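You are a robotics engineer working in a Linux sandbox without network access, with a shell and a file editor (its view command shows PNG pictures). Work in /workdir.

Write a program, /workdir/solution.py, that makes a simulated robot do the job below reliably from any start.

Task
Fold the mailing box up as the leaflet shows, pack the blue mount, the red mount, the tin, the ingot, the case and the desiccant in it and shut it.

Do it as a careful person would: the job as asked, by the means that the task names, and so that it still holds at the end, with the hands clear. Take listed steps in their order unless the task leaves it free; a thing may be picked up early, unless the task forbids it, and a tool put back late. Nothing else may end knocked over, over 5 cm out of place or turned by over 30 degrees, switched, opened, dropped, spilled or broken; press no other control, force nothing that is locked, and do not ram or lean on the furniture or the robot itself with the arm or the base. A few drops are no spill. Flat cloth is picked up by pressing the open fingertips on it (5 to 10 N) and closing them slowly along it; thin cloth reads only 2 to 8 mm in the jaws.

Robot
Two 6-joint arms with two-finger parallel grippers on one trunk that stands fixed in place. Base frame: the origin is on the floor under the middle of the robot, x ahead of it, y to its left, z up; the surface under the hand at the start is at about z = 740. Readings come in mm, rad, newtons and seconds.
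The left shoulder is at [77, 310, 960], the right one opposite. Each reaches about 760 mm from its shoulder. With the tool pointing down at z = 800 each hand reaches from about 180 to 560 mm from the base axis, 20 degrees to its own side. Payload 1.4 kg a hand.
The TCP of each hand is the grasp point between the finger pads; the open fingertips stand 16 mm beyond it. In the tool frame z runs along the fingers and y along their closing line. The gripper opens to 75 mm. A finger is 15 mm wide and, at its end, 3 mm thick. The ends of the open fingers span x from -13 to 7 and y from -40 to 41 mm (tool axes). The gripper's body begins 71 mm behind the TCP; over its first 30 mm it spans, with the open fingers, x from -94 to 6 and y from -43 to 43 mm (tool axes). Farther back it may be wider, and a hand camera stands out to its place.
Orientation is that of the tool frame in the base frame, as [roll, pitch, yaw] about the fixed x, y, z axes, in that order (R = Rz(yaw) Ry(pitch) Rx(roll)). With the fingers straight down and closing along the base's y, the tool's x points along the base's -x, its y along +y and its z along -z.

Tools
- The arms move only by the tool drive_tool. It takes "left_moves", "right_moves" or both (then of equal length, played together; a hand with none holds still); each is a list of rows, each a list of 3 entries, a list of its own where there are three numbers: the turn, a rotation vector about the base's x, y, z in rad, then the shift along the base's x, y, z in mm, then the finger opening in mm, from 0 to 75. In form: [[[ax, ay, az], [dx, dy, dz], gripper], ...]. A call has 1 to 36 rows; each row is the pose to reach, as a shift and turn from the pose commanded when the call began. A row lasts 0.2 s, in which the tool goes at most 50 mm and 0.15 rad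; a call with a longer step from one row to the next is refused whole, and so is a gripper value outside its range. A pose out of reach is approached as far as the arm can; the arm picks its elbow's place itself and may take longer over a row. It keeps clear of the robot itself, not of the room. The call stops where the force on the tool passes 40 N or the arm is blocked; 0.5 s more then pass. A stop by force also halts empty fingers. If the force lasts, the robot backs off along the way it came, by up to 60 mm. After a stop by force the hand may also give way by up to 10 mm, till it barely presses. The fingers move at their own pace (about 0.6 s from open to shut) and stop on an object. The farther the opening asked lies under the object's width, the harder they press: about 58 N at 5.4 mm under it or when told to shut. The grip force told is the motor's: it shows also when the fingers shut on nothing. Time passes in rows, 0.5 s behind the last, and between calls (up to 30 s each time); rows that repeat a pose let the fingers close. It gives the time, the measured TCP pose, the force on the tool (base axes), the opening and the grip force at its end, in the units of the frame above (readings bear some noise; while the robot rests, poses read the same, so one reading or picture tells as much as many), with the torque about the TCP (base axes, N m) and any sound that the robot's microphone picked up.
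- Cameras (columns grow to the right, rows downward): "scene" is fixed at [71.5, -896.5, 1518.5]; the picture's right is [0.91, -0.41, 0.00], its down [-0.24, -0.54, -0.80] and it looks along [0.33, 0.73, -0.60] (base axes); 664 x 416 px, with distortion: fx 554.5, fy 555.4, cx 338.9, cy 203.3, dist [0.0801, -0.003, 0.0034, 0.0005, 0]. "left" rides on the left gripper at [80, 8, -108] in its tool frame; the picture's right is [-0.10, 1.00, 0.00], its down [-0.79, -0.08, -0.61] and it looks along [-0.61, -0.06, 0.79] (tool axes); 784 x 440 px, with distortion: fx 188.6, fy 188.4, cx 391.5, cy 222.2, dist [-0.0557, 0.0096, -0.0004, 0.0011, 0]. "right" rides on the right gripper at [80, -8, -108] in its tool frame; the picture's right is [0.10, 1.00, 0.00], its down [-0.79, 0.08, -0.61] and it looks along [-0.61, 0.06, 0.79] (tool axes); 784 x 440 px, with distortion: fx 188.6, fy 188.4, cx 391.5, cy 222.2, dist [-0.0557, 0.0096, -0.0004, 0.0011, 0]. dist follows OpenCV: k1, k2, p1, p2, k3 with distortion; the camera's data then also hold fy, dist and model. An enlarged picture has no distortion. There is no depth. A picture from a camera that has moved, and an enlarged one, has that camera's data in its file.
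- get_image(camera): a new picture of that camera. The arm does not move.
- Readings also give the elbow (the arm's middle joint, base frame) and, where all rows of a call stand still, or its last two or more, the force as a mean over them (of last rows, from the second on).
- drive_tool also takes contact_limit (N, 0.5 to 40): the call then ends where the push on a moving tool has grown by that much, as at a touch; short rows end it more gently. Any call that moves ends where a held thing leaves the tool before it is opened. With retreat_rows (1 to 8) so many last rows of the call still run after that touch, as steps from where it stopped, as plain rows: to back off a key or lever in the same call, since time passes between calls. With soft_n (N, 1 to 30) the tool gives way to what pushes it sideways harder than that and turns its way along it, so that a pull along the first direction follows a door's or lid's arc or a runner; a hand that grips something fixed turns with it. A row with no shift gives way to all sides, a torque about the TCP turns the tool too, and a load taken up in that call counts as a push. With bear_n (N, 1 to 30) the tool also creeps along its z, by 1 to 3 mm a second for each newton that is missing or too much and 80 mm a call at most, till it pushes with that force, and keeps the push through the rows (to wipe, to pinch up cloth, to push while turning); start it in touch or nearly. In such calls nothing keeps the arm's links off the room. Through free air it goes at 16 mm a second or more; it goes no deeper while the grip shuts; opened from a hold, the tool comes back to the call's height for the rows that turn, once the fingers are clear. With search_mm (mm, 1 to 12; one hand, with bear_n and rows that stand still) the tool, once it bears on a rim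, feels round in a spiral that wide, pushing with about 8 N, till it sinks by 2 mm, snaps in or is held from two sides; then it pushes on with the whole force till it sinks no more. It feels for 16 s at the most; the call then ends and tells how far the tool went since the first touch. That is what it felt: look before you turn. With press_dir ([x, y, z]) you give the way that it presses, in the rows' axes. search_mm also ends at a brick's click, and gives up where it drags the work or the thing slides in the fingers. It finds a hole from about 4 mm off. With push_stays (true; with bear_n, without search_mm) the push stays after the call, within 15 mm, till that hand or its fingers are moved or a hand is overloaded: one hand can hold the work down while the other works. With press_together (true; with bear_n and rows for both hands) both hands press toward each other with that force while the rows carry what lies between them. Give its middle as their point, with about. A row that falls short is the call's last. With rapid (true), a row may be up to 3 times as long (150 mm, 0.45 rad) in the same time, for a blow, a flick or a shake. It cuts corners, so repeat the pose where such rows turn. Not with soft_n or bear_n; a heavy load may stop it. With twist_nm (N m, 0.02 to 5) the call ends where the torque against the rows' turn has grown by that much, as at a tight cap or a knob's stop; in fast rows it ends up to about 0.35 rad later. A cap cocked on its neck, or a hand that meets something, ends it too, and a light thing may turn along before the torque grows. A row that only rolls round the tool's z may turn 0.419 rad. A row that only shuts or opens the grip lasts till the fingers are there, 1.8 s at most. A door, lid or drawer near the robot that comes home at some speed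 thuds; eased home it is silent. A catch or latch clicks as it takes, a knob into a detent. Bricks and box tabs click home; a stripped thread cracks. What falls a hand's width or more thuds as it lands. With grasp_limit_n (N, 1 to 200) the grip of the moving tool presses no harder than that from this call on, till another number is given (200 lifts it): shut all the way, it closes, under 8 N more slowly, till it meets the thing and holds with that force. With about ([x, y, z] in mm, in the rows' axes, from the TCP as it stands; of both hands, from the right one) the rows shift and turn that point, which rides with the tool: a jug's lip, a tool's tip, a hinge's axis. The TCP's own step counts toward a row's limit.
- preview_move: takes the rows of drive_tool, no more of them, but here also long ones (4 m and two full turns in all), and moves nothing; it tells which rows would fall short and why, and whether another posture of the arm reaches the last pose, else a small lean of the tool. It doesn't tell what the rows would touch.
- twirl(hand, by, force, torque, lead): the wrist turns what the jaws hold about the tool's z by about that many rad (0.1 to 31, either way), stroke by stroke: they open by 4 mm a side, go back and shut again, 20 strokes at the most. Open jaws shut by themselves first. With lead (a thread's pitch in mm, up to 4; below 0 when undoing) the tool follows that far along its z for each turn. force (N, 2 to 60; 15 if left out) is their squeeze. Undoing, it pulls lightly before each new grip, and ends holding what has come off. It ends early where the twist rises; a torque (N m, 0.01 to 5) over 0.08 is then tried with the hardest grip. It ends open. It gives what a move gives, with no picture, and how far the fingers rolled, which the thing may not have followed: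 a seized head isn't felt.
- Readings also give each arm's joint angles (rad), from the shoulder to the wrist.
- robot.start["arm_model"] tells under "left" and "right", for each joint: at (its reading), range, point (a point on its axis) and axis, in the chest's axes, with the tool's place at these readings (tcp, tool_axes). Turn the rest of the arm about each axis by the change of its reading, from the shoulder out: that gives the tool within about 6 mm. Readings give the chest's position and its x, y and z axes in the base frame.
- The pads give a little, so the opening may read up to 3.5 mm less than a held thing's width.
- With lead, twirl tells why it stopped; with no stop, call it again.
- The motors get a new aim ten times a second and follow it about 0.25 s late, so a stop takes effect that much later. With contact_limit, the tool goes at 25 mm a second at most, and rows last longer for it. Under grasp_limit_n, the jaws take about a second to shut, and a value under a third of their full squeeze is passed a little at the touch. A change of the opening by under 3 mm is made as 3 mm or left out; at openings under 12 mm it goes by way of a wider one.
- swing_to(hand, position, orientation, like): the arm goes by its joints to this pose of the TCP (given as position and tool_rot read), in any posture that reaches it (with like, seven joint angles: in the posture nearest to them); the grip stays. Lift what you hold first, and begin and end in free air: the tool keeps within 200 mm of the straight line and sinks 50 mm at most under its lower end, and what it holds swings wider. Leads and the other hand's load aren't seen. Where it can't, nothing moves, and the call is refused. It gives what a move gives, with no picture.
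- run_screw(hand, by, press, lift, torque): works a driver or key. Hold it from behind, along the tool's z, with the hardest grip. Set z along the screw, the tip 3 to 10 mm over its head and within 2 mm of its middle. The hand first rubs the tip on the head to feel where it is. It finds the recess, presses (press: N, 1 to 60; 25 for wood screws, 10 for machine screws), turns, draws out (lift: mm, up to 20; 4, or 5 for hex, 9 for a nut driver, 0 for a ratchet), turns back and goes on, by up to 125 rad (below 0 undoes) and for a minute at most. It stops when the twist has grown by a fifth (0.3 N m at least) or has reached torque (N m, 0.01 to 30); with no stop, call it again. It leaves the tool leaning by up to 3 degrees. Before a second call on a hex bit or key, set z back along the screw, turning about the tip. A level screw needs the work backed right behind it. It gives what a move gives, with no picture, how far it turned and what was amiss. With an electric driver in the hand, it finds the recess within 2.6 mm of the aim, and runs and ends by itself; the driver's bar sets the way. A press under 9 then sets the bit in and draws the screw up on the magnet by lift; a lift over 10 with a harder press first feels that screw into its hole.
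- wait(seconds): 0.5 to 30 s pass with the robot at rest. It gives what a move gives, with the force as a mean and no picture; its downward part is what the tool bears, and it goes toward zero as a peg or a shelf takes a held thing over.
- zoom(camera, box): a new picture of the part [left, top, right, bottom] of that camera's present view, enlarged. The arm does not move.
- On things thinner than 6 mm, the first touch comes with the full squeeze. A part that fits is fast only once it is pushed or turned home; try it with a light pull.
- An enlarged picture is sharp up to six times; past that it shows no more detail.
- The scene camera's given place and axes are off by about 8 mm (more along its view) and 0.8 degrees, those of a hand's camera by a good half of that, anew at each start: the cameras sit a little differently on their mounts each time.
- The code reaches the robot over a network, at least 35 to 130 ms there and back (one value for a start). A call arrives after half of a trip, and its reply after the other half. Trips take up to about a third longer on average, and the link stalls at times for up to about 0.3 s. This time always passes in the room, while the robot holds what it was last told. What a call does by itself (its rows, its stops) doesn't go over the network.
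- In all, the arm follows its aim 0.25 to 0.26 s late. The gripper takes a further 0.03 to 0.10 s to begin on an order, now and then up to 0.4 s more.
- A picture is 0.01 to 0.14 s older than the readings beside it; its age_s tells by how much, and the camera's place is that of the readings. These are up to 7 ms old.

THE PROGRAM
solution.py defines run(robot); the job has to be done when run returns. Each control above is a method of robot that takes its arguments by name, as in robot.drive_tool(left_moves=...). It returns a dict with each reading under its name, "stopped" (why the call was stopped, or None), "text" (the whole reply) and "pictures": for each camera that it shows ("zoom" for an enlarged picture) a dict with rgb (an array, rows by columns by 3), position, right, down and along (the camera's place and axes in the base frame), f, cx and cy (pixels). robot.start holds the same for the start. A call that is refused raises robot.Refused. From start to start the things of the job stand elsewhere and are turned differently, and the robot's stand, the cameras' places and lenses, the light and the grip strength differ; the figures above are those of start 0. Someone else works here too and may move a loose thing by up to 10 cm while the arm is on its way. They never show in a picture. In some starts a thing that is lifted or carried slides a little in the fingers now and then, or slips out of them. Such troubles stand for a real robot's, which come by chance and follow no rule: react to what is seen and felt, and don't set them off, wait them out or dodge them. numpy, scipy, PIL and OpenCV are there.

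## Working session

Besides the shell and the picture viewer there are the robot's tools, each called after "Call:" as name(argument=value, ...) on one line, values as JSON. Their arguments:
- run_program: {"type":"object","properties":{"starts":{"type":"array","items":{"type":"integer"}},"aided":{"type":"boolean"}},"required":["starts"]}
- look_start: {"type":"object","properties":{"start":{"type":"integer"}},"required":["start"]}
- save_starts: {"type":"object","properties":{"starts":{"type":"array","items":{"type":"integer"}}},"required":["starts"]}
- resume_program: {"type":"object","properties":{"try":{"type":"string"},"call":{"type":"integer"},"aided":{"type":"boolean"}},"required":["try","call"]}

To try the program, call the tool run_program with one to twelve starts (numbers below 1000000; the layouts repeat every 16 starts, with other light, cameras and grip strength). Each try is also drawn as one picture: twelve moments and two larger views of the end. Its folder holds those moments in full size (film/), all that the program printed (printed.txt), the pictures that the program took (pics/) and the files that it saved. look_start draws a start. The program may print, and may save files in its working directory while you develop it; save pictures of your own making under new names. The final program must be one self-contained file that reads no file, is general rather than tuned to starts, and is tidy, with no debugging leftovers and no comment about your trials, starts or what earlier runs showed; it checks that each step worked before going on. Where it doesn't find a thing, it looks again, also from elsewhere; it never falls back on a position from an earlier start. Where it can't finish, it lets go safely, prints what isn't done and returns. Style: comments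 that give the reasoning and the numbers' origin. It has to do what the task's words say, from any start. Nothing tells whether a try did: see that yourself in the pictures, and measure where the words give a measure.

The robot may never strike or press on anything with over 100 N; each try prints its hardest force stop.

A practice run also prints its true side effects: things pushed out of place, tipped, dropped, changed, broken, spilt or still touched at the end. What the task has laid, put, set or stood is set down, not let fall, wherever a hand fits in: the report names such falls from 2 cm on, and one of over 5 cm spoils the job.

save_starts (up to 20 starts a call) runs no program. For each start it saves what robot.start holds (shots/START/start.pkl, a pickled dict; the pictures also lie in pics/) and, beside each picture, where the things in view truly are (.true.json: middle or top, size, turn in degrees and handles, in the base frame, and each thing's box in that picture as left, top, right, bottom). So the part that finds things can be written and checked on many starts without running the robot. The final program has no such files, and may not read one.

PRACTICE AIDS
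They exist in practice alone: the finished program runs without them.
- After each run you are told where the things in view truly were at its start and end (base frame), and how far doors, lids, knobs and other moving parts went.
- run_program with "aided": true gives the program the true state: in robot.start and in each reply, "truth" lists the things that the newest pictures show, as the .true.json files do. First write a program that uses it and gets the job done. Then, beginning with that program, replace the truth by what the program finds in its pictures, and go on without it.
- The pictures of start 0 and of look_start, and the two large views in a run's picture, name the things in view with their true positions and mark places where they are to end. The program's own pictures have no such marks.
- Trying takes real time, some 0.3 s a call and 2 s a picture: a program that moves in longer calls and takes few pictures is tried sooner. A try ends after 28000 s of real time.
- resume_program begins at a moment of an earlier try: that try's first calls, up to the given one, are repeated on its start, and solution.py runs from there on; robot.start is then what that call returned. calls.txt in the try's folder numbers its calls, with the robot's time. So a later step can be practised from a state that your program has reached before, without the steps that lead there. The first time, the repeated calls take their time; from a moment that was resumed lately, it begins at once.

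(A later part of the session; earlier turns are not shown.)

Call:
run_program(starts=[15], aided=true)

```text
start 15: the program ran to its end; ended at 1 s after 8 calls; force stops 0; side effects: none; picture: runs/002_start15/film.png
truly, at the start (base frame, mm): mailing box middle [448.0, 135.0, 741.0], turned -10.0 degrees; blue mount middle [648.0, -8.0, 749.0], turned -154.0 degrees; mailing box inside top [449.0, 137.0, 743.0], turned -10.0 degrees; red mount middle [436.0, -128.0, 749.0], turned 71.0 degrees; tin middle [666.0, -188.0, 750.0], turned 111.0 degrees; ingot middle [323.0, -84.0, 748.0], turned 136.0 degrees; case middle [514.0, -100.0, 749.0], turned 23.0 degrees; desiccant middle [395.0, -225.0, 751.0], turned -125.0 degrees; mailing box left side middle [329.0, 155.0, 741.0], turned to 0.0 degrees (shut 90.0, open 0.0); mailing box left front ear middle [311.0, 44.0, 741.0], turned to -0.0 degrees (shut 90.0, open 0.0); mailing box front wall middle [430.0, 26.0, 741.0], turned to -0.0 degrees (shut 90.0, open 0.0); mailing box wall top middle [425.0, -1.0, 741.0], turned to -0.0 degrees (shut 90.0, open 0.0); mailing box left back ear middle [348.0, 264.0, 741.0], turned to 0.0 degrees (shut 90.0, open 0.0); mailing box inner wall middle [421.0, -28.0, 741.0], turned to 0.0 degrees (shut 90.0, open 0.0); mailing box back wall middle [467.0, 244.0, 741.0], turned to -0.0 degrees (shut 90.0, open 0.0); mailing box right side middle [567.0, 115.0, 741.0], turned to 0.0 degrees (shut 90.0, open 0.0)
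truly, at the end (base frame, mm): mailing box middle [448.0, 135.0, 741.0], turned -10.0 degrees; blue mount middle [648.0, -8.0, 749.0], turned -154.0 degrees; mailing box inside top [449.0, 137.0, 743.0], turned -10.0 degrees; red mount middle [436.0, -128.0, 749.0], turned 71.0 degrees; tin middle [666.0, -188.0, 750.0], turned 111.0 degrees; ingot middle [323.0, -84.0, 748.0], turned 136.0 degrees; case middle [514.0, -100.0, 749.0], turned 23.0 degrees; desiccant middle [395.0, -225.0, 751.0], turned -125.0 degrees; mailing box left side middle [329.0, 155.0, 741.0], turned to 0.0 degrees (shut 90.0, open 0.0); mailing box left front ear middle [311.0, 44.0, 741.0], turned to -0.0 degrees (shut 90.0, open 0.0); mailing box front wall middle [430.0, 26.0, 741.0], turned to -0.0 degrees (shut 90.0, open 0.0); mailing box wall top middle [425.0, -1.0, 741.0], turned to -0.0 degrees (shut 90.0, open 0.0); mailing box left back ear middle [348.0, 264.0, 741.0], turned to 0.0 degrees (shut 90.0, open 0.0); mailing box inner wall middle [421.0, -28.0, 741.0], turned to 0.0 degrees (shut 90.0, open 0.0); mailing box back wall middle [467.0, 244.0, 741.0], turned to -0.0 degrees (shut 90.0, open 0.0); mailing box right side middle [567.0, 115.0, 741.0], turned to 0.0 degrees (shut 90.0, open 0.0)
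truly, parts that move: mailing box left side turns from 90 (shut) to 0 (open) degrees: 0 at the start, 0 to 0 on the way, 0 at the end; mailing box left front ear turns from 90 (shut) to 0 (open) degrees: -0 at the start, -0 to -0 on the way, -0 at the end; mailing box front wall turns from 90 (shut) to 0 (open) degrees: -0 at the start, -0 to -0 on the way, -0 at the end; mailing box wall top turns from 90 (shut) to 0 (open) degrees: -0 at the start, -0 to -0 on the way, -0 at the end; mailing box left back ear turns from 90 (shut) to 0 (open) degrees: 0 at the start, 0 to 0 on the way, 0 at the end; mailing box inner wall turns from 90 (shut) to 0 (open) degrees: 0 at the start, 0 to 0 on the way, 0 at the end; mailing box back wall turns from 90 (shut) to 0 (open) degrees: -0 at the start, -0 to -0 on the way, -0 at the end; mailing box right side turns from 90 (shut) to 0 (open) degrees: 0 at the start, 0 to 0 on the way, 0 at the end
}, {'name': 'ingot', 'centre': [323.0, -84.0, 748.0], 'size': [50.0, 28.0, 17.0], 'yaw': 136.0, 'tilt': 0, 'foot_top_z': [740.0, 757.0]}, {'name': 'case', 'centre': [514.0, -100.0, 749.0], 'size': [56.0, 36.0, 19.0], 'yaw': 23.0, 'tilt': 0, 'foot_top_z': [740.0, 759.0]}, {'name': 'desiccant', 'centre': [395.0, -225.0, 751.0], 'size': [38.0, 38.0, 22.0], 'yaw': -125.0, 'tilt': 0, 'foot_top_z': [740.0, 762.0]}, {'name': 'mailing box left side', 'centre': [329.0, 155.0, 741.0], 'moves': 'turns', 'axis': [0.17, 0.99, 0.0], 'pivot': [353.0, 151.0, 741.0], 'now': 0.0, 'shut_open': [90.0, 0.0]}, {'name': 'mailing box left front ear', 'centre': [311.0, 44.0, 741.0], 'handles': [[316.0, 20.0, 741.0]], 'moves': 'turns', 'axis': [-0.99, 0.17, 0.0], 'pivot': [315.0, 73.0, 741.0], 'now': -0.0, 'shut_open': [90.0, 0.0]}, {'name': 'mailing box front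 wall', 'centre': [430.0, 26.0, 741.0], 'moves': 'turns', 'axis': [-0.99, 0.17, 0.0], 'pivot': [434.0, 50.0, 741.0], 'now': -0.0, 'shut_open': [90.0, 0.0]}, {'name': 'mailing box wall top', 'centre': [425.0, -1.0, 741.0], 'moves': 'turns', 'axis': [-0.99, 0.17, 0.0], 'pivot': [426.0, 2.0, 741.0], 'now': -0.0, 'shut_open': [90.0, 0.0]}, {'name': 'mailing box left back ear', 'centre': [348.0, 264.0, 741.0], 'handles': [[361.0, 282.0, 741.0]], 'moves': 'turns', 'axis': [0.99, -0.17, 0.0], 'pivot': [343.0, 237.0, 741.0], 'now': 0.0, 'shut_open': [90.0, 0.0]}, {'name': 'mailing box inner wall', 'centre': [421.0, -28.0, 741.0], 'handles': [[418.0, -43.0, 741.0]], 'moves': 'turns', 'axis': [-0.99, 0.17, 0.0], 'pivot': [425.0, -4.0, 741.0], 'now': 0.0, 'shut_open': [90.0, 0.0]}, {'name': 'mailing box back wall', 'centre': [467.0, 244.0, 741.0], 'moves': 'turns', 'axis': [0.99, -0.17, 0.0], 'pivot': [463.0, 220.0, 741.0], 'now': -0.0, 'shut_open': [90.0, 0.0]}, {'name': 'mailing box right side', 'centre': [567.0, 115.0, 741.0], 'moves': 'turns', 'axis': [-0.17, -0.99, 0.0], 'pivot': [543.0, 119.0, 741.0], 'now': 0.0, 'shut_open': [90.0, 0.0]}]
['Refused', 'start']
1.47 times; it has an f, cx and cy of its own (415, 664, 3)
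3.50 times; it has an f, cx and cy of its own (415, 664, 3)
2.98 times; it has an f, cx and cy of its own (415, 664, 3)
2.63 times; it has an f, cx and cy of its own (415, 664, 3)
2.98 times; it has an f, cx and cy of its own (415, 664, 3)
2.00 times; it has an f, cx and cy of its own (415, 664, 3)
3.79 times; it has an f, cx and cy of its own (415, 664, 3)
3.52 times; it has an f, cx and cy of its own (415, 664, 3)
```

```bash
cd /workdir; ls -R runs/002_start15; cat runs/002_start15/calls.txt; python3 -c "
import cv2,numpy as np,glob
f=sorted(glob.glob('runs/002_start15/pics/*zoom*.png'))
ims=[cv2.imread(i) for i in f]
cv2.imwrite('tmp/m0.png',np.vstack([np.hstack(ims[i:i+2]) for i in range(0,8,2)]))
"
```

```text
runs/002_start15:
calls.txt
film
film.png
pics
printed.txt
solution.py

runs/002_start15/film:
00_0s.png
01_0s.png
02_0s.png
03_0s.png
04_0s.png
05_0s.png
06_1s.png
07_1s.png
08_1s.png
09_1s.png
10_1s.png
11_1s.png

runs/002_start15/pics:
000_left.json
000_left.png
000_right.json
000_right.png
000_scene.json
000_scene.png
001_zoom.json
001_zoom.png
002_zoom.json
002_zoom.png
003_zoom.json
003_zoom.png
004_zoom.json
004_zoom.png
005_zoom.json
005_zoom.png
006_zoom.json
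006_zoom.png
007_zoom.json
007_zoom.png
008_zoom.json
008_zoom.png
1 0.1 s zoom
2 0.2 s zoom
3 0.4 s zoom
4 0.5 s zoom
5 0.6 s zoom
6 0.8 s zoom
7 0.9 s zoom
8 1.0 s zoom
```

View /workdir/tmp/m0.png

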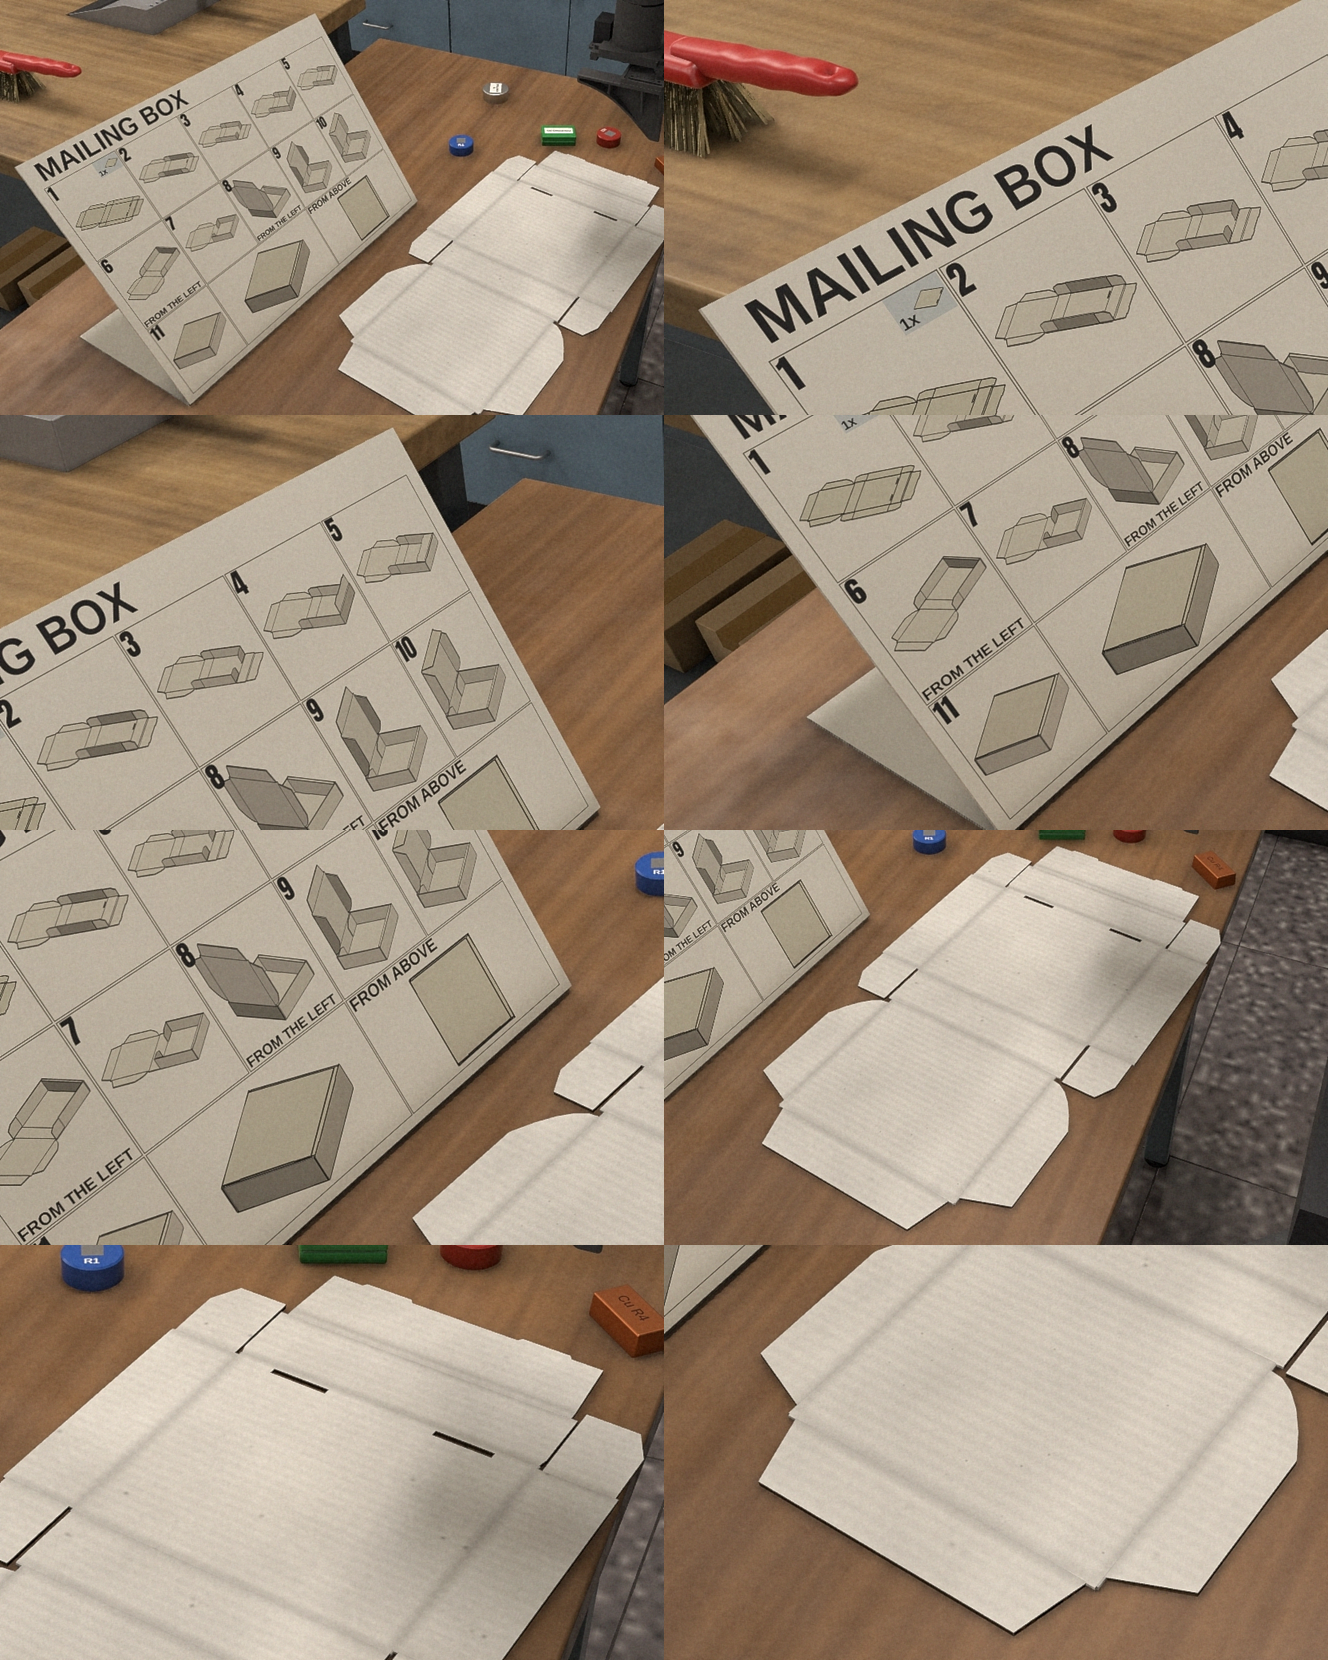

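```bash
cd /workdir; cat > solution.py <<'E'
import numpy as np
def run(robot):
    for x in (20,80,140,200):
      for y in (80,130,180,230,280):
        r=robot.zoom(camera='scene',box=[x,y,x+110,y+69])
E
python3 - <<'E'
import json
for i in range(16):
  for c in ['scene','left','right']:
    for t in json.load(open(f'/workdir/shots/{i}/pics/000_{c}.true.json'))['things']:
        if 'leaf' in t['name']: print(t)
E
```

```text
(no output)
```

Call:
run_program(starts=[15], aided=true)

```text
start 15: the program ran to its end; ended at 3 s after 20 calls; force stops 0; side effects: none; picture: runs/003_start15/film.png
truly, at the start (base frame, mm): mailing box middle [448.0, 135.0, 741.0], turned -10.0 degrees; blue mount middle [648.0, -8.0, 749.0], turned -154.0 degrees; mailing box inside top [449.0, 137.0, 743.0], turned -10.0 degrees; red mount middle [436.0, -128.0, 749.0], turned 71.0 degrees; tin middle [666.0, -188.0, 750.0], turned 111.0 degrees; ingot middle [323.0, -84.0, 748.0], turned 136.0 degrees; case middle [514.0, -100.0, 749.0], turned 23.0 degrees; desiccant middle [395.0, -225.0, 751.0], turned -125.0 degrees; mailing box left side middle [329.0, 155.0, 741.0], turned to 0.0 degrees (shut 90.0, open 0.0); mailing box left front ear middle [311.0, 44.0, 741.0], turned to -0.0 degrees (shut 90.0, open 0.0); mailing box front wall middle [430.0, 26.0, 741.0], turned to -0.0 degrees (shut 90.0, open 0.0); mailing box wall top middle [425.0, -1.0, 741.0], turned to -0.0 degrees (shut 90.0, open 0.0); mailing box left back ear middle [348.0, 264.0, 741.0], turned to 0.0 degrees (shut 90.0, open 0.0); mailing box inner wall middle [421.0, -28.0, 741.0], turned to 0.0 degrees (shut 90.0, open 0.0); mailing box back wall middle [467.0, 244.0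, 741.0], turned to -0.0 degrees (shut 90.0, open 0.0); mailing box right side middle [567.0, 115.0, 741.0], turned to 0.0 degrees (shut 90.0, open 0.0)
truly, at the end (base frame, mm): mailing box middle [448.0, 135.0, 741.0], turned -10.0 degrees; blue mount middle [648.0, -8.0, 749.0], turned -154.0 degrees; mailing box inside top [449.0, 137.0, 743.0], turned -10.0 degrees; red mount middle [436.0, -128.0, 749.0], turned 71.0 degrees; tin middle [666.0, -188.0, 750.0], turned 111.0 degrees; ingot middle [323.0, -84.0, 748.0], turned 136.0 degrees; case middle [514.0, -100.0, 749.0], turned 23.0 degrees; desiccant middle [395.0, -225.0, 751.0], turned -125.0 degrees; mailing box left side middle [329.0, 155.0, 741.0], turned to 0.0 degrees (shut 90.0, open 0.0); mailing box left front ear middle [311.0, 44.0, 741.0], turned to -0.0 degrees (shut 90.0, open 0.0); mailing box front wall middle [430.0, 26.0, 741.0], turned to -0.0 degrees (shut 90.0, open 0.0); mailing box wall top middle [425.0, -1.0, 741.0], turned to -0.0 degrees (shut 90.0, open 0.0); mailing box left back ear middle [348.0, 264.0, 741.0], turned to 0.0 degrees (shut 90.0, open 0.0); mailing box inner wall middle [421.0, -28.0, 741.0], turned to 0.0 degrees (shut 90.0, open 0.0); mailing box back wall middle [467.0, 244.0, 741.0], turned to -0.0 degrees (shut 90.0, open 0.0); mailing box right side middle [567.0, 115.0, 741.0], turned to 0.0 degrees (shut 90.0, open 0.0)
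truly, parts that move: mailing box left side turns from 90 (shut) to 0 (open) degrees: 0 at the start, 0 to 0 on the way, 0 at the end; mailing box left front ear turns from 90 (shut) to 0 (open) degrees: -0 at the start, -0 to -0 on the way, -0 at the end; mailing box front wall turns from 90 (shut) to 0 (open) degrees: -0 at the start, -0 to -0 on the way, -0 at the end; mailing box wall top turns from 90 (shut) to 0 (open) degrees: -0 at the start, -0 to -0 on the way, -0 at the end; mailing box left back ear turns from 90 (shut) to 0 (open) degrees: 0 at the start, 0 to 0 on the way, 0 at the end; mailing box inner wall turns from 90 (shut) to 0 (open) degrees: 0 at the start, 0 to 0 on the way, 0 at the end; mailing box back wall turns from 90 (shut) to 0 (open) degrees: -0 at the start, -0 to -0 on the way, -0 at the end; mailing box right side turns from 90 (shut) to 0 (open) degrees: 0 at the start, 0 to 0 on the way, 0 at the end
```

```bash
cd /workdir; cat > tmp/leaf.py <<'E'
import cv2,numpy as np,glob,json
# mosaic the zooms on the leaflet's plane
d='runs/003_start15/pics/'
sc=json.load(open(d+'000_scene.json'))
z0=json.load(open('runs/002_start15/pics/001_zoom.json'))
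print(z0)
def K(j): return np.array([[j['f'],0,j['cx']],[0,j.get('fy',j['f']),j['cy']],[0,0,1]])
def R(j): return np.array([j['right'],j['down'],j['along']])
c=np.float32([[16,163],[318,15],[417,204],[188,405]])
W,H=1900,1330
Hh=cv2.getPerspectiveTransform(np.float32([[0,0],[W,0],[W,H],[0,H]]),c)
out=np.zeros((H,W,3),np.uint8)
for f in sorted(glob.glob(d+'*zoom.png')):
    j=json.load(open(f[:-3]+'json'))
    M=K(j)@R(j)@R(z0).T@np.linalg.inv(K(z0))@Hh
    im=cv2.imread(f)
    w=cv2.warpPerspective(im,M,(W,H),flags=cv2.INTER_CUBIC|cv2.WARP_INVERSE_MAP)
    m=cv2.warpPerspective(np.ones(im.shape[:2],np.uint8),M,(W,H),flags=cv2.INTER_NEAREST|cv2.WARP_INVERSE_MAP)
    m=cv2.erode(m,np.ones((7,7)))>0
    out[m]=w[m]
cv2.imwrite('tmp/leaflet.png',out)
E
python3 tmp/leaf.py
```

```text
{'position': [192.5, 884.6, 1408.5], 'right': [-0.9138, -0.4062, 0.0], 'down': [-0.2475, 0.5567, -0.793], 'along': [0.3221, -0.7246, -0.6092], 'f': 737.6, 'cx': 494.1, 'cy': 187.6, 'age_s': 0.122}
```

View /workdir/tmp/leaflet.png

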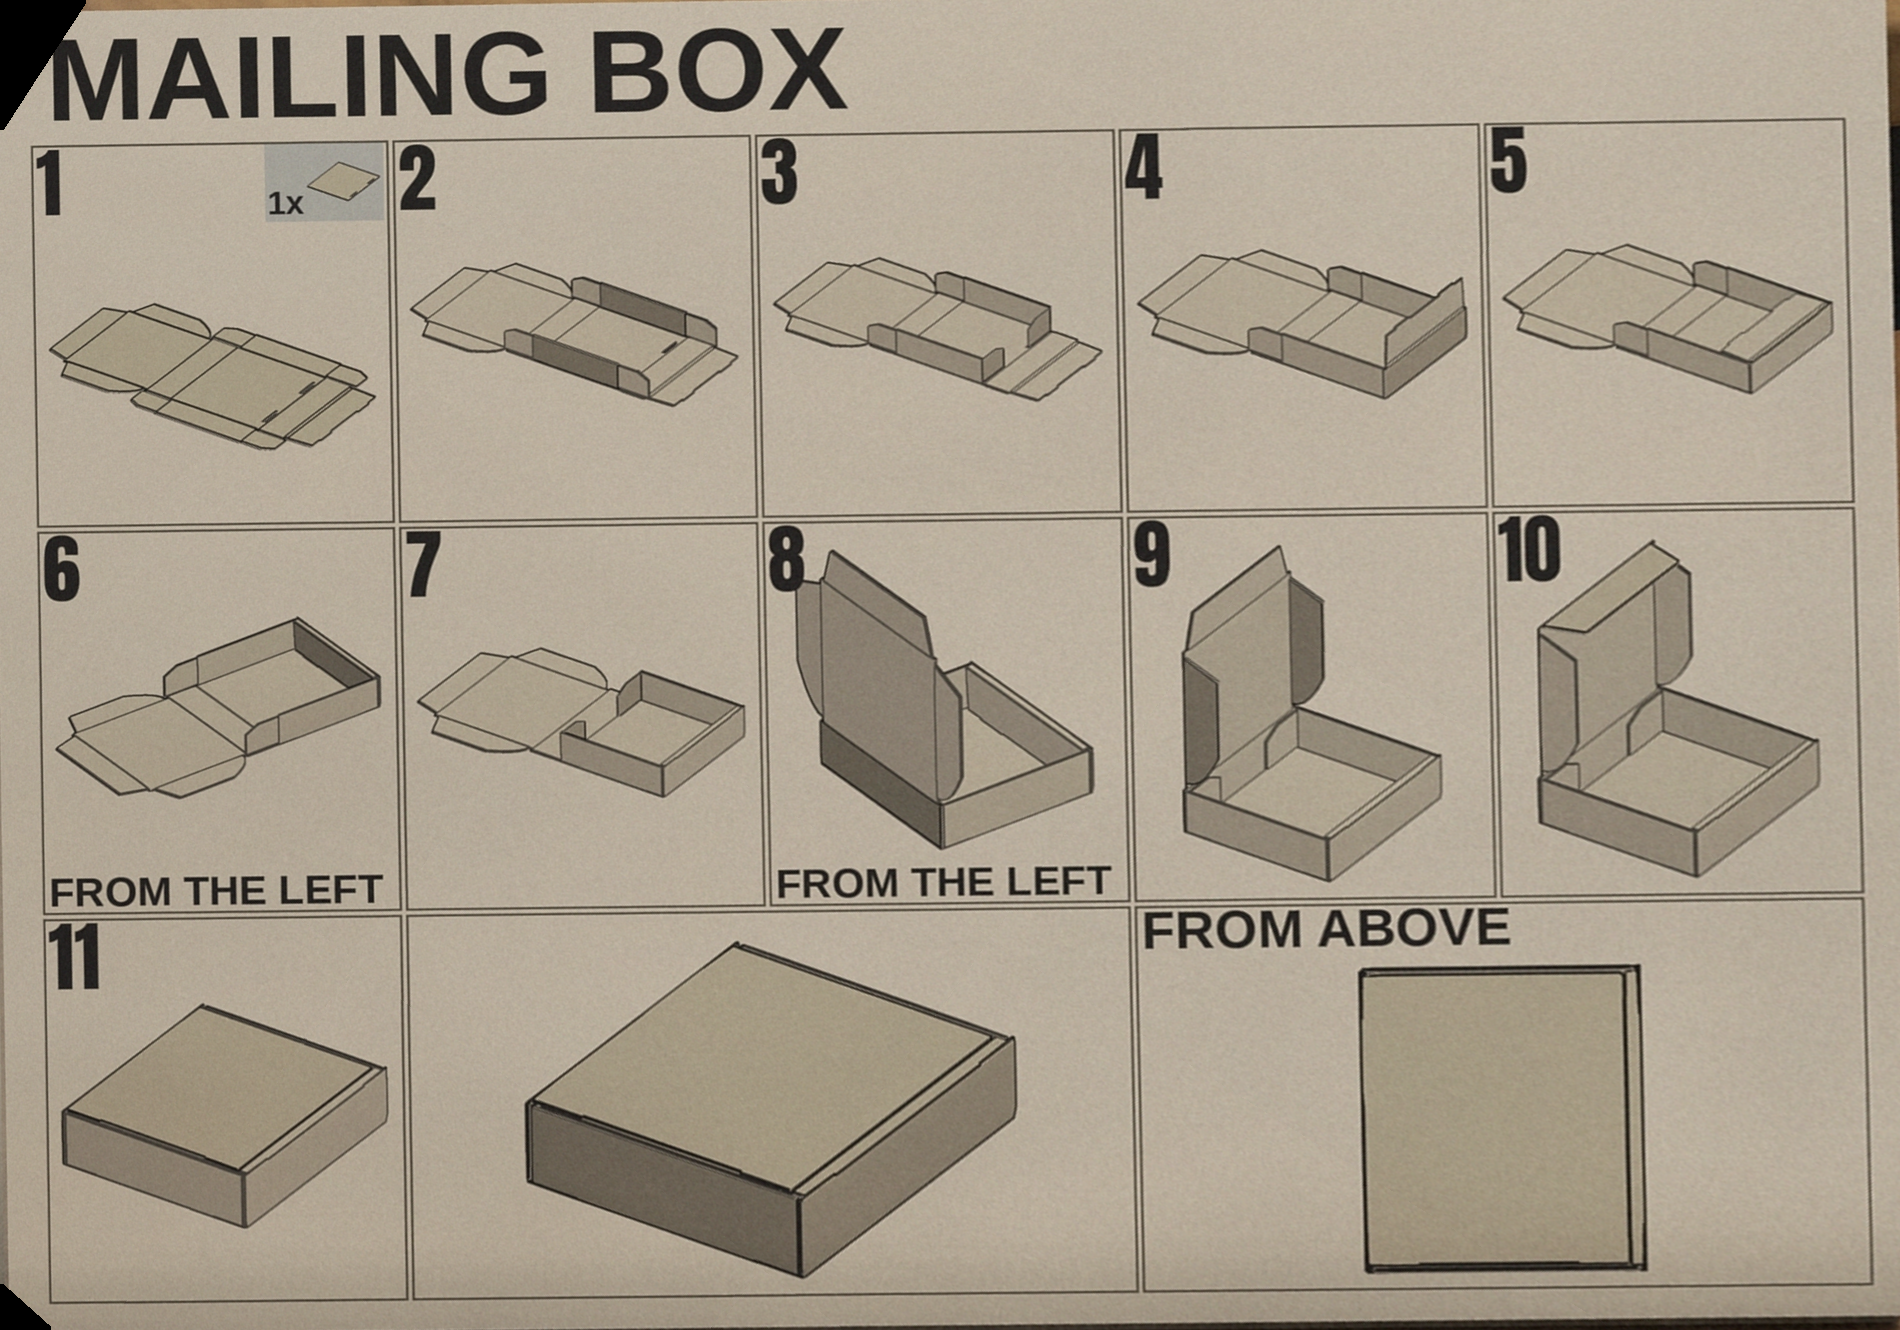

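```bash
cd /workdir; cat > tmp/geo.py <<'E'
import json,numpy as np,collections
acc=collections.defaultdict(list)
for i in range(16):
    th={}
    for c in ['scene','left','right']:
        for t in json.load(open(f'shots/{i}/pics/000_{c}.true.json'))['things']: th[t['name']]=t
    b=th['mailing box'];a=np.radians(b['yaw']);R=np.array([[np.cos(a),-np.sin(a),0],[np.sin(a),np.cos(a),0],[0,0,1]]);c=np.array(b['centre']);c[2]=740
    for n,t in th.items():
        if 'pivot' in t:
            acc[n].append(np.r_[R.T@(t['centre']-c),R.T@(t['pivot']-c),R.T@t['axis'],R.T@(t.get('handles',[c])[0]-c)])
        if n.endswith('inside'): acc[n].append(R.T@(t['top']-c))
np.set_printoptions(precision=1,suppress=True,linewidth=200)
for n,v in acc.items(): print(n,len(v),np.mean(v,0))
E
python3 tmp/geo.py; cat runs/002_start15/printed.txt | head -c 600; cat runs/002_start15/pics/006_zoom.json
```

```text
mailing box inside 16 [0.1 1.5 3. ]
mailing box left lid wing 7 [-111.   219.4    1.   -92.4  216.4    1.    -0.     1.     0.  -124.5  230.5    1. ]
mailing box lid flap 1 [ -1.1 316.7   1.   -1.8 297.6   1.    1.    0.    0.   -1.  329.7   1. ]
mailing box lid 1 [ -1.1 216.5   1.   -0.4 134.3   1.    1.    0.    0.    0.    0.    0. ]
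mailing box left back ear 15 [-120.6  110.     1.  -121.2   83.     1.     1.     0.     0.  -111.1  130.4    1. ]
mailing box inner wall 16 [   0.5 -165.     1.     0.3 -141.3    1.    -1.    -0.     0.     0.4 -180.7    1. ]
mailing box left front ear 16 [-120.1 -112.9    1.  -121.   -83.5    1.    -1.    -0.     0.  -110.5 -135.4    1. ]
mailing box wall top 16 [   0.3 -138.1    1.     0.3 -134.7    1.    -1.    -0.     0.     0.     0.     0. ]
mailing box back wall 14 [ -0.2 110.9   1.   -0.   86.6   1.    1.    0.    0.    0.    0.    0. ]
mailing box left side 15 [-120.5   -0.2    1.   -96.4   -0.2    1.    -0.     1.     0.     0.     0.     0. ]
mailing box front wall 15 [   0.2 -110.9    1.     0.2  -86.6    1.    -1.    -0.     0.     0.     0.     0. ]
mailing box right front ear 7 [ 120.6 -112.4    1.   121.4  -83.2    1.    -1.    -0.     0.   116.4 -135.3    1. ]
mailing box right side 5 [120.9   0.3   1.   96.5   0.4   1.    0.   -1.    0.    0.    0.    0. ]
[{'name': 'mailing box', 'centre': [448.0, 135.0, 741.0], 'size': [193.0, 173.0, 3.0], 'yaw': -10.0, 'tilt': 0, 'foot_top_z': [740.0, 743.0]}, {'name': 'blue mount', 'centre': [648.0, -8.0, 749.0], 'size': [40.0, 40.0, 18.0], 'yaw': -154.0, 'tilt': 0, 'foot_top_z': [740.0, 758.0]}, {'name': 'mailing box inside', 'top': [449.0, 137.0, 743.0], 'size': [166.0, 136.0], 'yaw': -10.0}, {'name': 'red mount', 'centre': [436.0, -128.0, 749.0], 'size': [40.0, 40.0, 18.0], 'yaw': 71.0, 'tilt': 0, 'foot_top_z': [740.0, 758.0]}, {'name': 'tin', 'centre': [666.0, -188.0, 750.0], 'size': [48.0, 48.0, 20.0], {"position": [192.5, 884.6, 1408.5], "right": [-0.9138, -0.4062, 0.0], "down": [-0.2475, 0.5567, -0.793], "along": [0.3221, -0.7246, -0.6092], "f": 1002.9, "cx": 310.2, "cy": 66.5, "age_s": 0.124}
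```

```bash
cd /workdir; cat > solution.py <<'E'
import numpy as np, os, sys
def run(robot):
    print(os.getcwd(), os.listdir('.'), os.path.exists('/workdir/tmp/geo.py'), sys.version, os.cpu_count())
    for box in ([220,170,480,380],[200,150,500,400]):
        r=robot.zoom(camera='scene',box=box)
    # preview reach
    r=robot.preview_move(left_moves=[[[0,0,0],[300,0,-180],75]])
    print(r)
    r=robot.drive_tool(left_moves=[[[0,0,0],[0,20*i,0],0] for i in range(1,4)])
    print({k:v for k,v in r.items() if k!='pictures'}, r.get('pictures',{}).keys())
    r=robot.get_image(camera='left')
    print({k:v for k,v in r.items() if k!='pictures'}, r.get('pictures',{}).keys())
    r=robot.zoom(camera='left',box=[292,150,492,330])
    r=robot.zoom(camera='scene',box=[380,0,560,200])
    r=robot.wait(seconds=0.5)
    print({k:v for k,v in r.items() if k!='pictures'}, r.get('pictures',{}).keys())
E
```

```text
(no output)
```

Call:
run_program(starts=[15], aided=true)

```text
start 15: the program ran to its end; ended at 3 s after 8 calls; force stops 0; side effects: none; picture: runs/004_start15/film.png
truly, at the start (base frame, mm): mailing box middle [448.0, 135.0, 741.0], turned -10.0 degrees; blue mount middle [648.0, -8.0, 749.0], turned -154.0 degrees; mailing box inside top [449.0, 137.0, 743.0], turned -10.0 degrees; red mount middle [436.0, -128.0, 749.0], turned 71.0 degrees; tin middle [666.0, -188.0, 750.0], turned 111.0 degrees; ingot middle [323.0, -84.0, 748.0], turned 136.0 degrees; case middle [514.0, -100.0, 749.0], turned 23.0 degrees; desiccant middle [395.0, -225.0, 751.0], turned -125.0 degrees; mailing box left side middle [329.0, 155.0, 741.0], turned to 0.0 degrees (shut 90.0, open 0.0); mailing box left front ear middle [311.0, 44.0,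 741.0], turned to -0.0 degrees (shut 90.0, open 0.0); mailing box front wall middle [430.0, 26.0, 741.0], turned to -0.0 degrees (shut 90.0, open 0.0); mailing box wall top middle [425.0, -1.0, 741.0], turned to -0.0 degrees (shut 90.0, open 0.0); mailing box left back ear middle [348.0, 264.0, 741.0], turned to 0.0 degrees (shut 90.0, open 0.0); mailing box inner wall middle [421.0, -28.0, 741.0], turned to 0.0 degrees (shut 90.0, open 0.0); mailing box back wall middle [467.0, 244.0, 741.0], turned to -0.0 degrees (shut 90.0, open 0.0); mailing box right side middle [567.0, 115.0, 741.0], turned to 0.0 degrees (shut 90.0, open 0.0)
truly, at the end (base frame, mm): mailing box middle [448.0, 135.0, 741.0], turned -10.0 degrees; blue mount middle [648.0, -8.0, 749.0], turned -154.0 degrees; mailing box inside top [449.0, 137.0, 743.0], turned -10.0 degrees; red mount middle [436.0, -128.0, 749.0], turned 71.0 degrees; tin middle [666.0, -188.0, 750.0], turned 111.0 degrees; ingot middle [323.0, -84.0, 748.0], turned 136.0 degrees; case middle [514.0, -100.0, 749.0], turned 23.0 degrees; desiccant middle [395.0, -225.0, 751.0], turned -125.0 degrees; mailing box left side middle [329.0, 155.0, 741.0], turned to 0.0 degrees (shut 90.0, open 0.0); mailing box left back ear middle [348.0, 264.0, 741.0], turned to 0.0 degrees (shut 90.0, open 0.0); mailing box left front ear middle [311.0, 44.0, 741.0], turned to -0.0 degrees (shut 90.0, open 0.0); mailing box back wall middle [467.0, 244.0, 741.0], turned to -0.0 degrees (shut 90.0, open 0.0); mailing box front wall middle [430.0, 26.0, 741.0], turned to -0.0 degrees (shut 90.0, open 0.0); mailing box wall top middle [425.0, -1.0, 741.0], turned to -0.0 degrees (shut 90.0, open 0.0); mailing box inner wall middle [421.0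, -28.0, 741.0], turned to 0.0 degrees (shut 90.0, open 0.0); mailing box left lid wing middle [376.0, 370.0, 741.0], turned to 0.0 degrees (shut 90.0, open 0.0)
truly, parts that move: mailing box left side turns from 90 (shut) to 0 (open) degrees: 0 at the start, 0 to 0 on the way, 0 at the end; mailing box left front ear turns from 90 (shut) to 0 (open) degrees: -0 at the start, -0 to -0 on the way, -0 at the end; mailing box front wall turns from 90 (shut) to 0 (open) degrees: -0 at the start, -0 to -0 on the way, -0 at the end; mailing box wall top turns from 90 (shut) to 0 (open) degrees: -0 at the start, -0 to -0 on the way, -0 at the end; mailing box left back ear turns from 90 (shut) to 0 (open) degrees: 0 at the start, 0 to 0 on the way, 0 at the end; mailing box inner wall turns from 90 (shut) to 0 (open) degrees: 0 at the start, 0 to 0 on the way, 0 at the end; mailing box back wall turns from 90 (shut) to 0 (open) degrees: -0 at the start, -0 to -0 on the way, -0 at the end; mailing box right side turns from 90 (shut) to 0 (open) degrees: 0 at the start, 0 to 0 on the way, 0 at the end
: [40.0, 40.0, 18.0], 'yaw': -154.0, 'tilt': 0, 'foot_top_z': [740.0, 758.0]}, {'name': 'mailing box inside', 'top': [449.0, 137.0, 743.0], 'size': [166.0, 136.0], 'yaw': -10.0}, {'name': 'red mount', 'centre': [436.0, -128.0, 749.0], 'size': [40.0, 40.0, 18.0], 'yaw': 71.0, 'tilt': 0, 'foot_top_z': [740.0, 758.0]}, {'name': 'tin', 'centre': [666.0, -188.0, 750.0], 'size': [48.0, 48.0, 20.0], 'yaw': 111.0, 'tilt': 0, 'foot_top_z': [740.0, 760.0]}, {'name': 'ingot', 'centre': [323.0, -84.0, 748.0], 'size': [50.0, 28.0, 17.0], 'yaw': 136.0, 'tilt': 0, 'foot_top_z': [740.0, 757.0]}, {'name': 'case', 'centre': [514.0, -100.0, 749.0], 'size': [56.0, 36.0, 19.0], 'yaw': 23.0, 'tilt':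 0, 'foot_top_z': [740.0, 759.0]}, {'name': 'desiccant', 'centre': [395.0, -225.0, 751.0], 'size': [38.0, 38.0, 22.0], 'yaw': -125.0, 'tilt': 0, 'foot_top_z': [740.0, 762.0]}, {'name': 'mailing box left side', 'centre': [329.0, 155.0, 741.0], 'moves': 'turns', 'axis': [0.17, 0.99, 0.0], 'pivot': [353.0, 151.0, 741.0], 'now': 0.0, 'shut_open': [90.0, 0.0]}, {'name': 'mailing box left back ear', 'centre': [348.0, 264.0, 741.0], 'handles': [[361.0, 282.0, 741.0]], 'moves': 'turns', 'axis': [0.99, -0.17, 0.0], 'pivot': [343.0, 237.0, 741.0], 'now': 0.0, 'shut_open': [90.0, 0.0]}, {'name': 'mailing box left front ear', 'centre': [311.0, 44.0, 741.0], 'handles': [[316.0, 20.0, 741.0]], 'moves': 'turns', 'axis': [-0.99, 0.17, 0.0], 'pivot': [315.0, 73.0, 741.0], 'now': -0.0, 'shut_open': [90.0, 0.0]}, {'name': 'mailing box back wall', 'centre': [467.0, 244.0, 741.0], 'moves': 'turns', 'axis': [0.99, -0.17, 0.0], 'pivot': [463.0, 220.0, 741.0], 'now': -0.0, 'shut_open': [90.0, 0.0]}, {'name': 'mailing box front wall', 'centre': [430.0, 26.0, 741.0], 'moves': 'turns', 'axis': [-0.99, 0.17, 0.0], 'pivot': [434.0, 50.0, 741.0], 'now': -0.0, 'shut_open': [90.0, 0.0]}, {'name': 'mailing box wall top', 'centre': [425.0, -1.0, 741.0], 'moves': 'turns', 'axis': [-0.99, 0.17, 0.0], 'pivot': [426.0, 2.0, 741.0], 'now': -0.0, 'shut_open': [90.0, 0.0]}, {'name': 'mailing box inner wall', 'centre': [421.0, -28.0, 741.0], 'handles': [[418.0, -43.0, 741.0]], 'moves': 'turns', 'axis': [-0.99, 0.17, 0.0], 'pivot': [425.0, -4.0, 741.0], 'now': 0.0, 'shut_open': [90.0, 0.0]}, {'name': 'mailing box left lid wing', 'centre': [376.0, 370.0, 741.0], 'handles': [[364.0, 383.0, 741.0]], 'moves': 'turns', 'axis': [0.17, 0.99, 0.0], 'pivot': [394.0, 364.0, 741.0], 'now': 0.0, 'shut_open': [90.0, 0.0]}]} dict_keys([])
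```

```bash
cd /workdir; python3 - <<'E'
import re
t=open('runs/004_start15/printed.txt').read()
t=re.sub(r"'truth': \[.*\]","TRUTH",t)
print(t[:4000])
E
ls runs/004_start15/pics
```

```text
/workdir/runs/004_start15 ['.link', 'solution.py', 'printed.txt', 'pics'] True 3.13.15 (main, Aug  5 2026, 12:25:43) [GCC 15.3.0] 2
{'stopped': None, 'text': 'left hand would fall short: row 1 (row 1: joint 4 at its end (1 is at the shoulder); short by 134.0 mm and 0.0 rad; no clear posture reaches the last pose from here)', 'left hand would fall short': 'row 1 (row 1: joint 4 at its end (1 is at the shoulder); short by 134.0 mm and 0.0 rad; no clear posture reaches the last pose from here)', TRUTH, 'pictures': {}}
{'stopped': None, 'text': "t: 1.6\nleft_position: [316.8, 161.8, 952.0]\nleft_tool_rot: [-3.136, -0.003, 3.14]\nleft_contact_force: [6.5, -4.1, 2.1]\nleft_torque: [0.08, 0.1, 0.13]\nleft_opening: 0.0\nleft_grip_force: 44.8\nleft_joint angles: [0.428, 0.23, 0.0, 1.679, 1.234, 1.566, 0.426]\nleft_elbow: [133.1, 267.1, 1217.0]\nright_position: [374.4, -230.9, 951.0]\nright_tool_rot: [3.135, 0.004, 3.14]\nright_contact_force: [-0.3, -0.1, -0.4]\nright_torque: [0.0, 0.0, -0.02]\nright_opening: 75.0\nright_grip_force: 0.0\nright_joint angles: [0.187, 0.356, 0.0, 1.518, 1.262, 1.566, 0.188]\nright_elbow: [170.1, -279.0, 1207.0]\nleft joints allow a turn about the tool's z of: [2.618, -1.571]\nchest position: [-0.2, 0.1, 960.1]\nchest axes: [[1.0, 0.0, 0.0], [0.0, 1.0, 0.0], [0.0, 0.0, 1.0]]", 't': 1.6, 'left_position': [316.8, 161.8, 952.0], 'left_tool_rot': [-3.136, -0.003, 3.14], 'left_contact_force': [6.5, -4.1, 2.1], 'left_torque': [0.08, 0.1, 0.13], 'left_opening': 0.0, 'left_grip_force': 44.8, 'left_joint angles': [0.428, 0.23, 0.0, 1.679, 1.234, 1.566, 0.426], 'left_elbow':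 [133.1, 267.1, 1217.0], 'right_position': [374.4, -230.9, 951.0], 'right_tool_rot': [3.135, 0.004, 3.14], 'right_contact_force': [-0.3, -0.1, -0.4], 'right_torque': [0.0, 0.0, -0.02], 'right_opening': 75.0, 'right_grip_force': 0.0, 'right_joint angles': [0.187, 0.356, 0.0, 1.518, 1.262, 1.566, 0.188], 'right_elbow': [170.1, -279.0, 1207.0], "left joints allow a turn about the tool's z of": [2.618, -1.571], 'chest position': [-0.2, 0.1, 960.1], 'chest axes': [[1.0, 0.0, 0.0], [0.0, 1.0, 0.0], [0.0, 0.0, 1.0]], TRUTH)
{'stopped': None, 'text': 'taken', 'taken': '', TRUTH)
{'stopped': None, 'text': 't: 3.1\nleft_position: [316.6, 161.8, 951.9]\nleft_tool_rot: [-3.138, -0.005, 3.14]\nleft_contact_force: [2.6, -1.8, 1.2]\nleft_mean force: [2.38, -1.47, 0.68]\nleft_torque: [0.02, 0.02, 0.05]\nleft_opening: 0.0\nleft_grip_force: 45.1\nleft_joint angles: [0.428, 0.232, 0.0, 1.679, 1.236, 1.566, 0.428]\nleft_elbow: [133.1, 266.1, 1217.2]\nright_position: [374.4, -230.9, 951.0]\nright_tool_rot: [3.135, 0.004, 3.14]\nright_contact_force: [0.0, -0.2, -0.1]\nright_mean force: [0.22, -0.04, 0.28]\nright_torque: [0.04, -0.02, -0.01]\nright_opening: 75.0\nright_grip_force: 0.1\nright_joint angles: [0.187, 0.356, 0.0, 1.518, 1.262, 1.566, 0.188]\nright_elbow: [170.1, -279.0, 1207.0]\nchest position: [-0.2, 0.1, 960.1]\nchest axes: [[1.0, 0.0, 0.0], [0.0, 1.0, 0.0], [0.0, 0.0, 1.0]]', 't': 3.1, 'left_position': [316.6, 161.8, 951.9], 'left_tool_rot': [-3.138, -0.005, 3.14], 'left_contact_force': [2.6, -1.8, 1.2], 'left_mean force': [2.38, -1.47, 0.68], 'left_torque': [0.02, 0.02, 0.05], 'left_opening': 0.0, 'left_grip_force': 45.1, 'left_joint angles': [0.428, 0.232, 0.0, 1.679, 1.236, 1.566, 0.428], 'left_elbow': [133.1, 266.1, 1217.2], 'right_position': [374.4, -230.9, 951.0], 'right_tool_rot':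 [3.135, 0.004, 3.14], 'right_contact_force': [0.0, -0.2, -0.1], 'right_mean force': [0.22, -0.04, 0.28], 'right_torque': [0.04, -0.02, -0.01], 'right_opening': 75.0, 'right_grip_force': 0.1, 'right_joint angles': [0.187, 0.356, 0.0, 1.518, 1.262, 1.566, 0.188], 'right_elbow': [170.1, -279.0, 1207.0], 'chest position': [-0.2, 0.1, 960.1], 'chest axes': [[1.0, 0.0, 0.0], [0.0, 1.0, 0.0], [0.0, 0.0, 1.0]], TRUTH)

000_left.json
000_left.png
000_right.json
000_right.png
000_scene.json
000_scene.png
001_zoom.json
001_zoom.png
002_zoom.json
002_zoom.png
005_left.json
005_left.png
006_zoom.json
006_zoom.png
007_zoom.json
007_zoom.png
```

```bash
cd /workdir; python3 -c "
import cv2,numpy as np,glob
f=sorted(glob.glob('runs/004_start15/pics/*.png'))[3:]
print(f)
ims=[cv2.resize(cv2.imread(i),(784,460)) for i in f[1:5]]
cv2.imwrite('tmp/m0.png',np.vstack([np.hstack(ims[i:i+2]) for i in range(0,4,2)]))
"
```

```text
['runs/004_start15/pics/001_zoom.png', 'runs/004_start15/pics/002_zoom.png', 'runs/004_start15/pics/005_left.png', 'runs/004_start15/pics/006_zoom.png', 'runs/004_start15/pics/007_zoom.png']
```

View /workdir/tmp/m0.png

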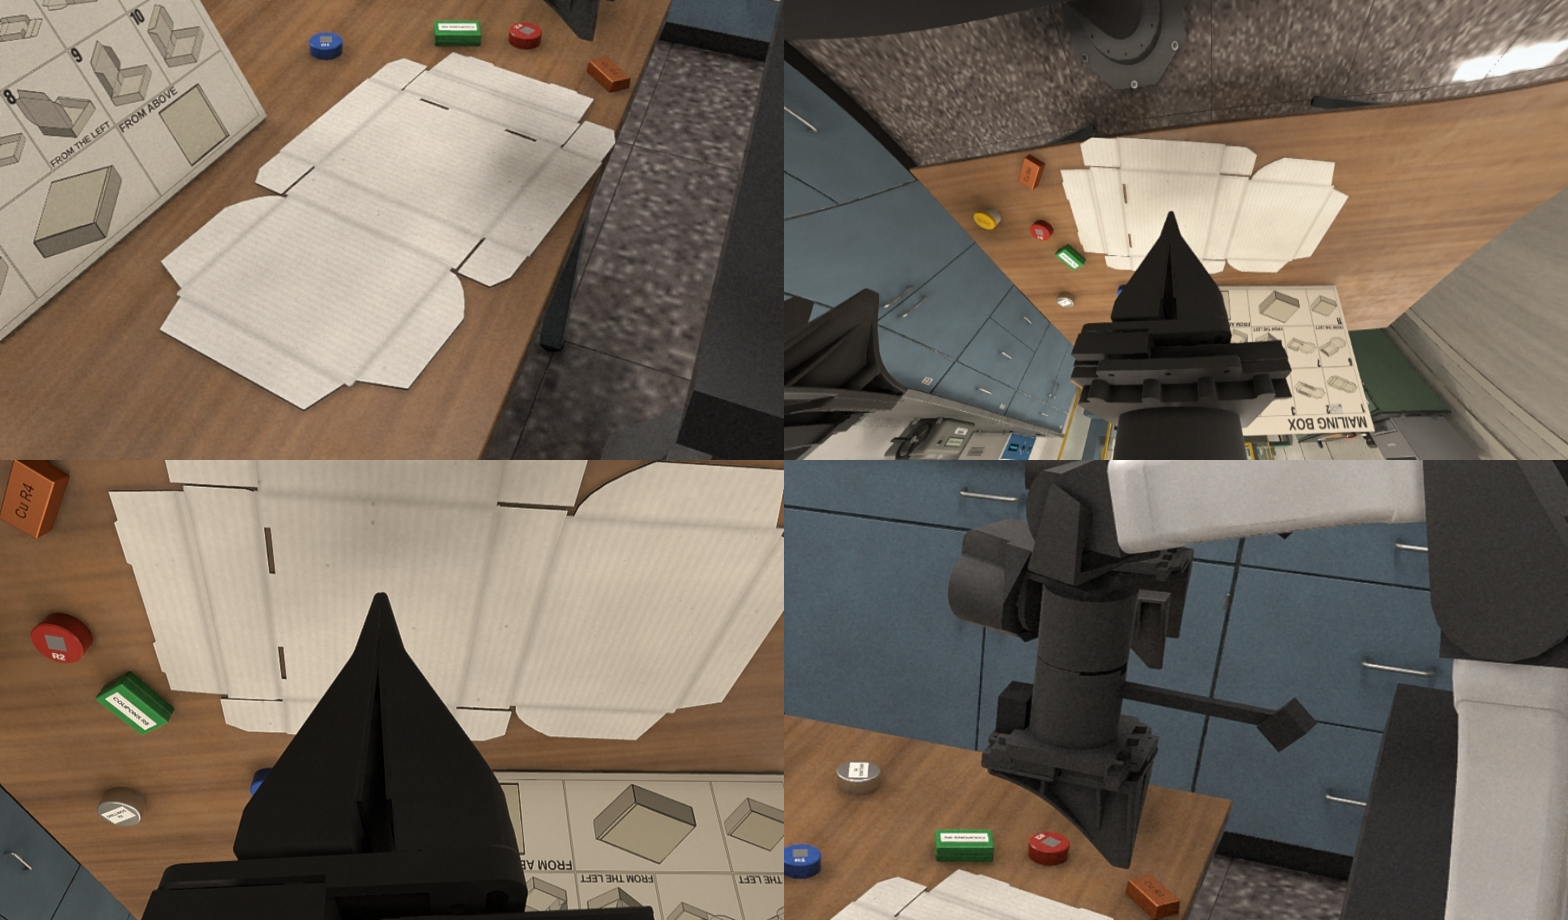

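```bash
cd /workdir; mkdir -p dev; cat > dev/cam.py <<'E'
import cv2,numpy as np,json
def load(f):
    j=json.load(open(f[:-3]+'json')); j['rgb']=cv2.imread(f)[:,:,::-1].copy()
    for k in ('position','right','down','along'): j[k]=np.array(j[k],float)
    return j
def proj(p,P):
    R=np.array([p['right'],p['down'],p['along']]); q=(np.asarray(P,float)-p['position'])@R.T
    x=q[...,0]/q[...,2];y=q[...,1]/q[...,2]
    if 'dist' in p:
        k1,k2,p1,p2,k3=p['dist'];r2=x*x+y*y;s=1+r2*(k1+r2*(k2+r2*k3))
        x,y=x*s+2*p1*x*y+p2*(r2+2*x*x),y*s+p1*(r2+2*y*y)+2*p2*x*y
    return np.stack([p['cx']+p['f']*x,p['cy']+p.get('fy',p['f'])*y],-1)
E
cat > tmp/rect.py <<'E'
import sys;sys.path.insert(0,'dev')
from cam import *
p=load('runs/004_start15/pics/002_zoom.png')
a=np.radians(-9.8);R=np.array([[np.cos(a),-np.sin(a),0],[np.sin(a),np.cos(a),0],[0,0,1]])
S=3
vv,uu=np.meshgrid(np.arange(-220*S,370*S)/S,np.arange(-170*S,170*S)/S)
P=np.stack([uu,vv,0*uu+2.7],-1)@R.T+[448.3,135.2,740]
m=proj(p,P).astype(np.float32)
cv2.imwrite('tmp/m0.png',cv2.remap(p['rgb'][:,:,::-1],m[...,0],m[...,1],cv2.INTER_CUBIC))
E
python3 tmp/rect.py
```

```text
(no output)
```

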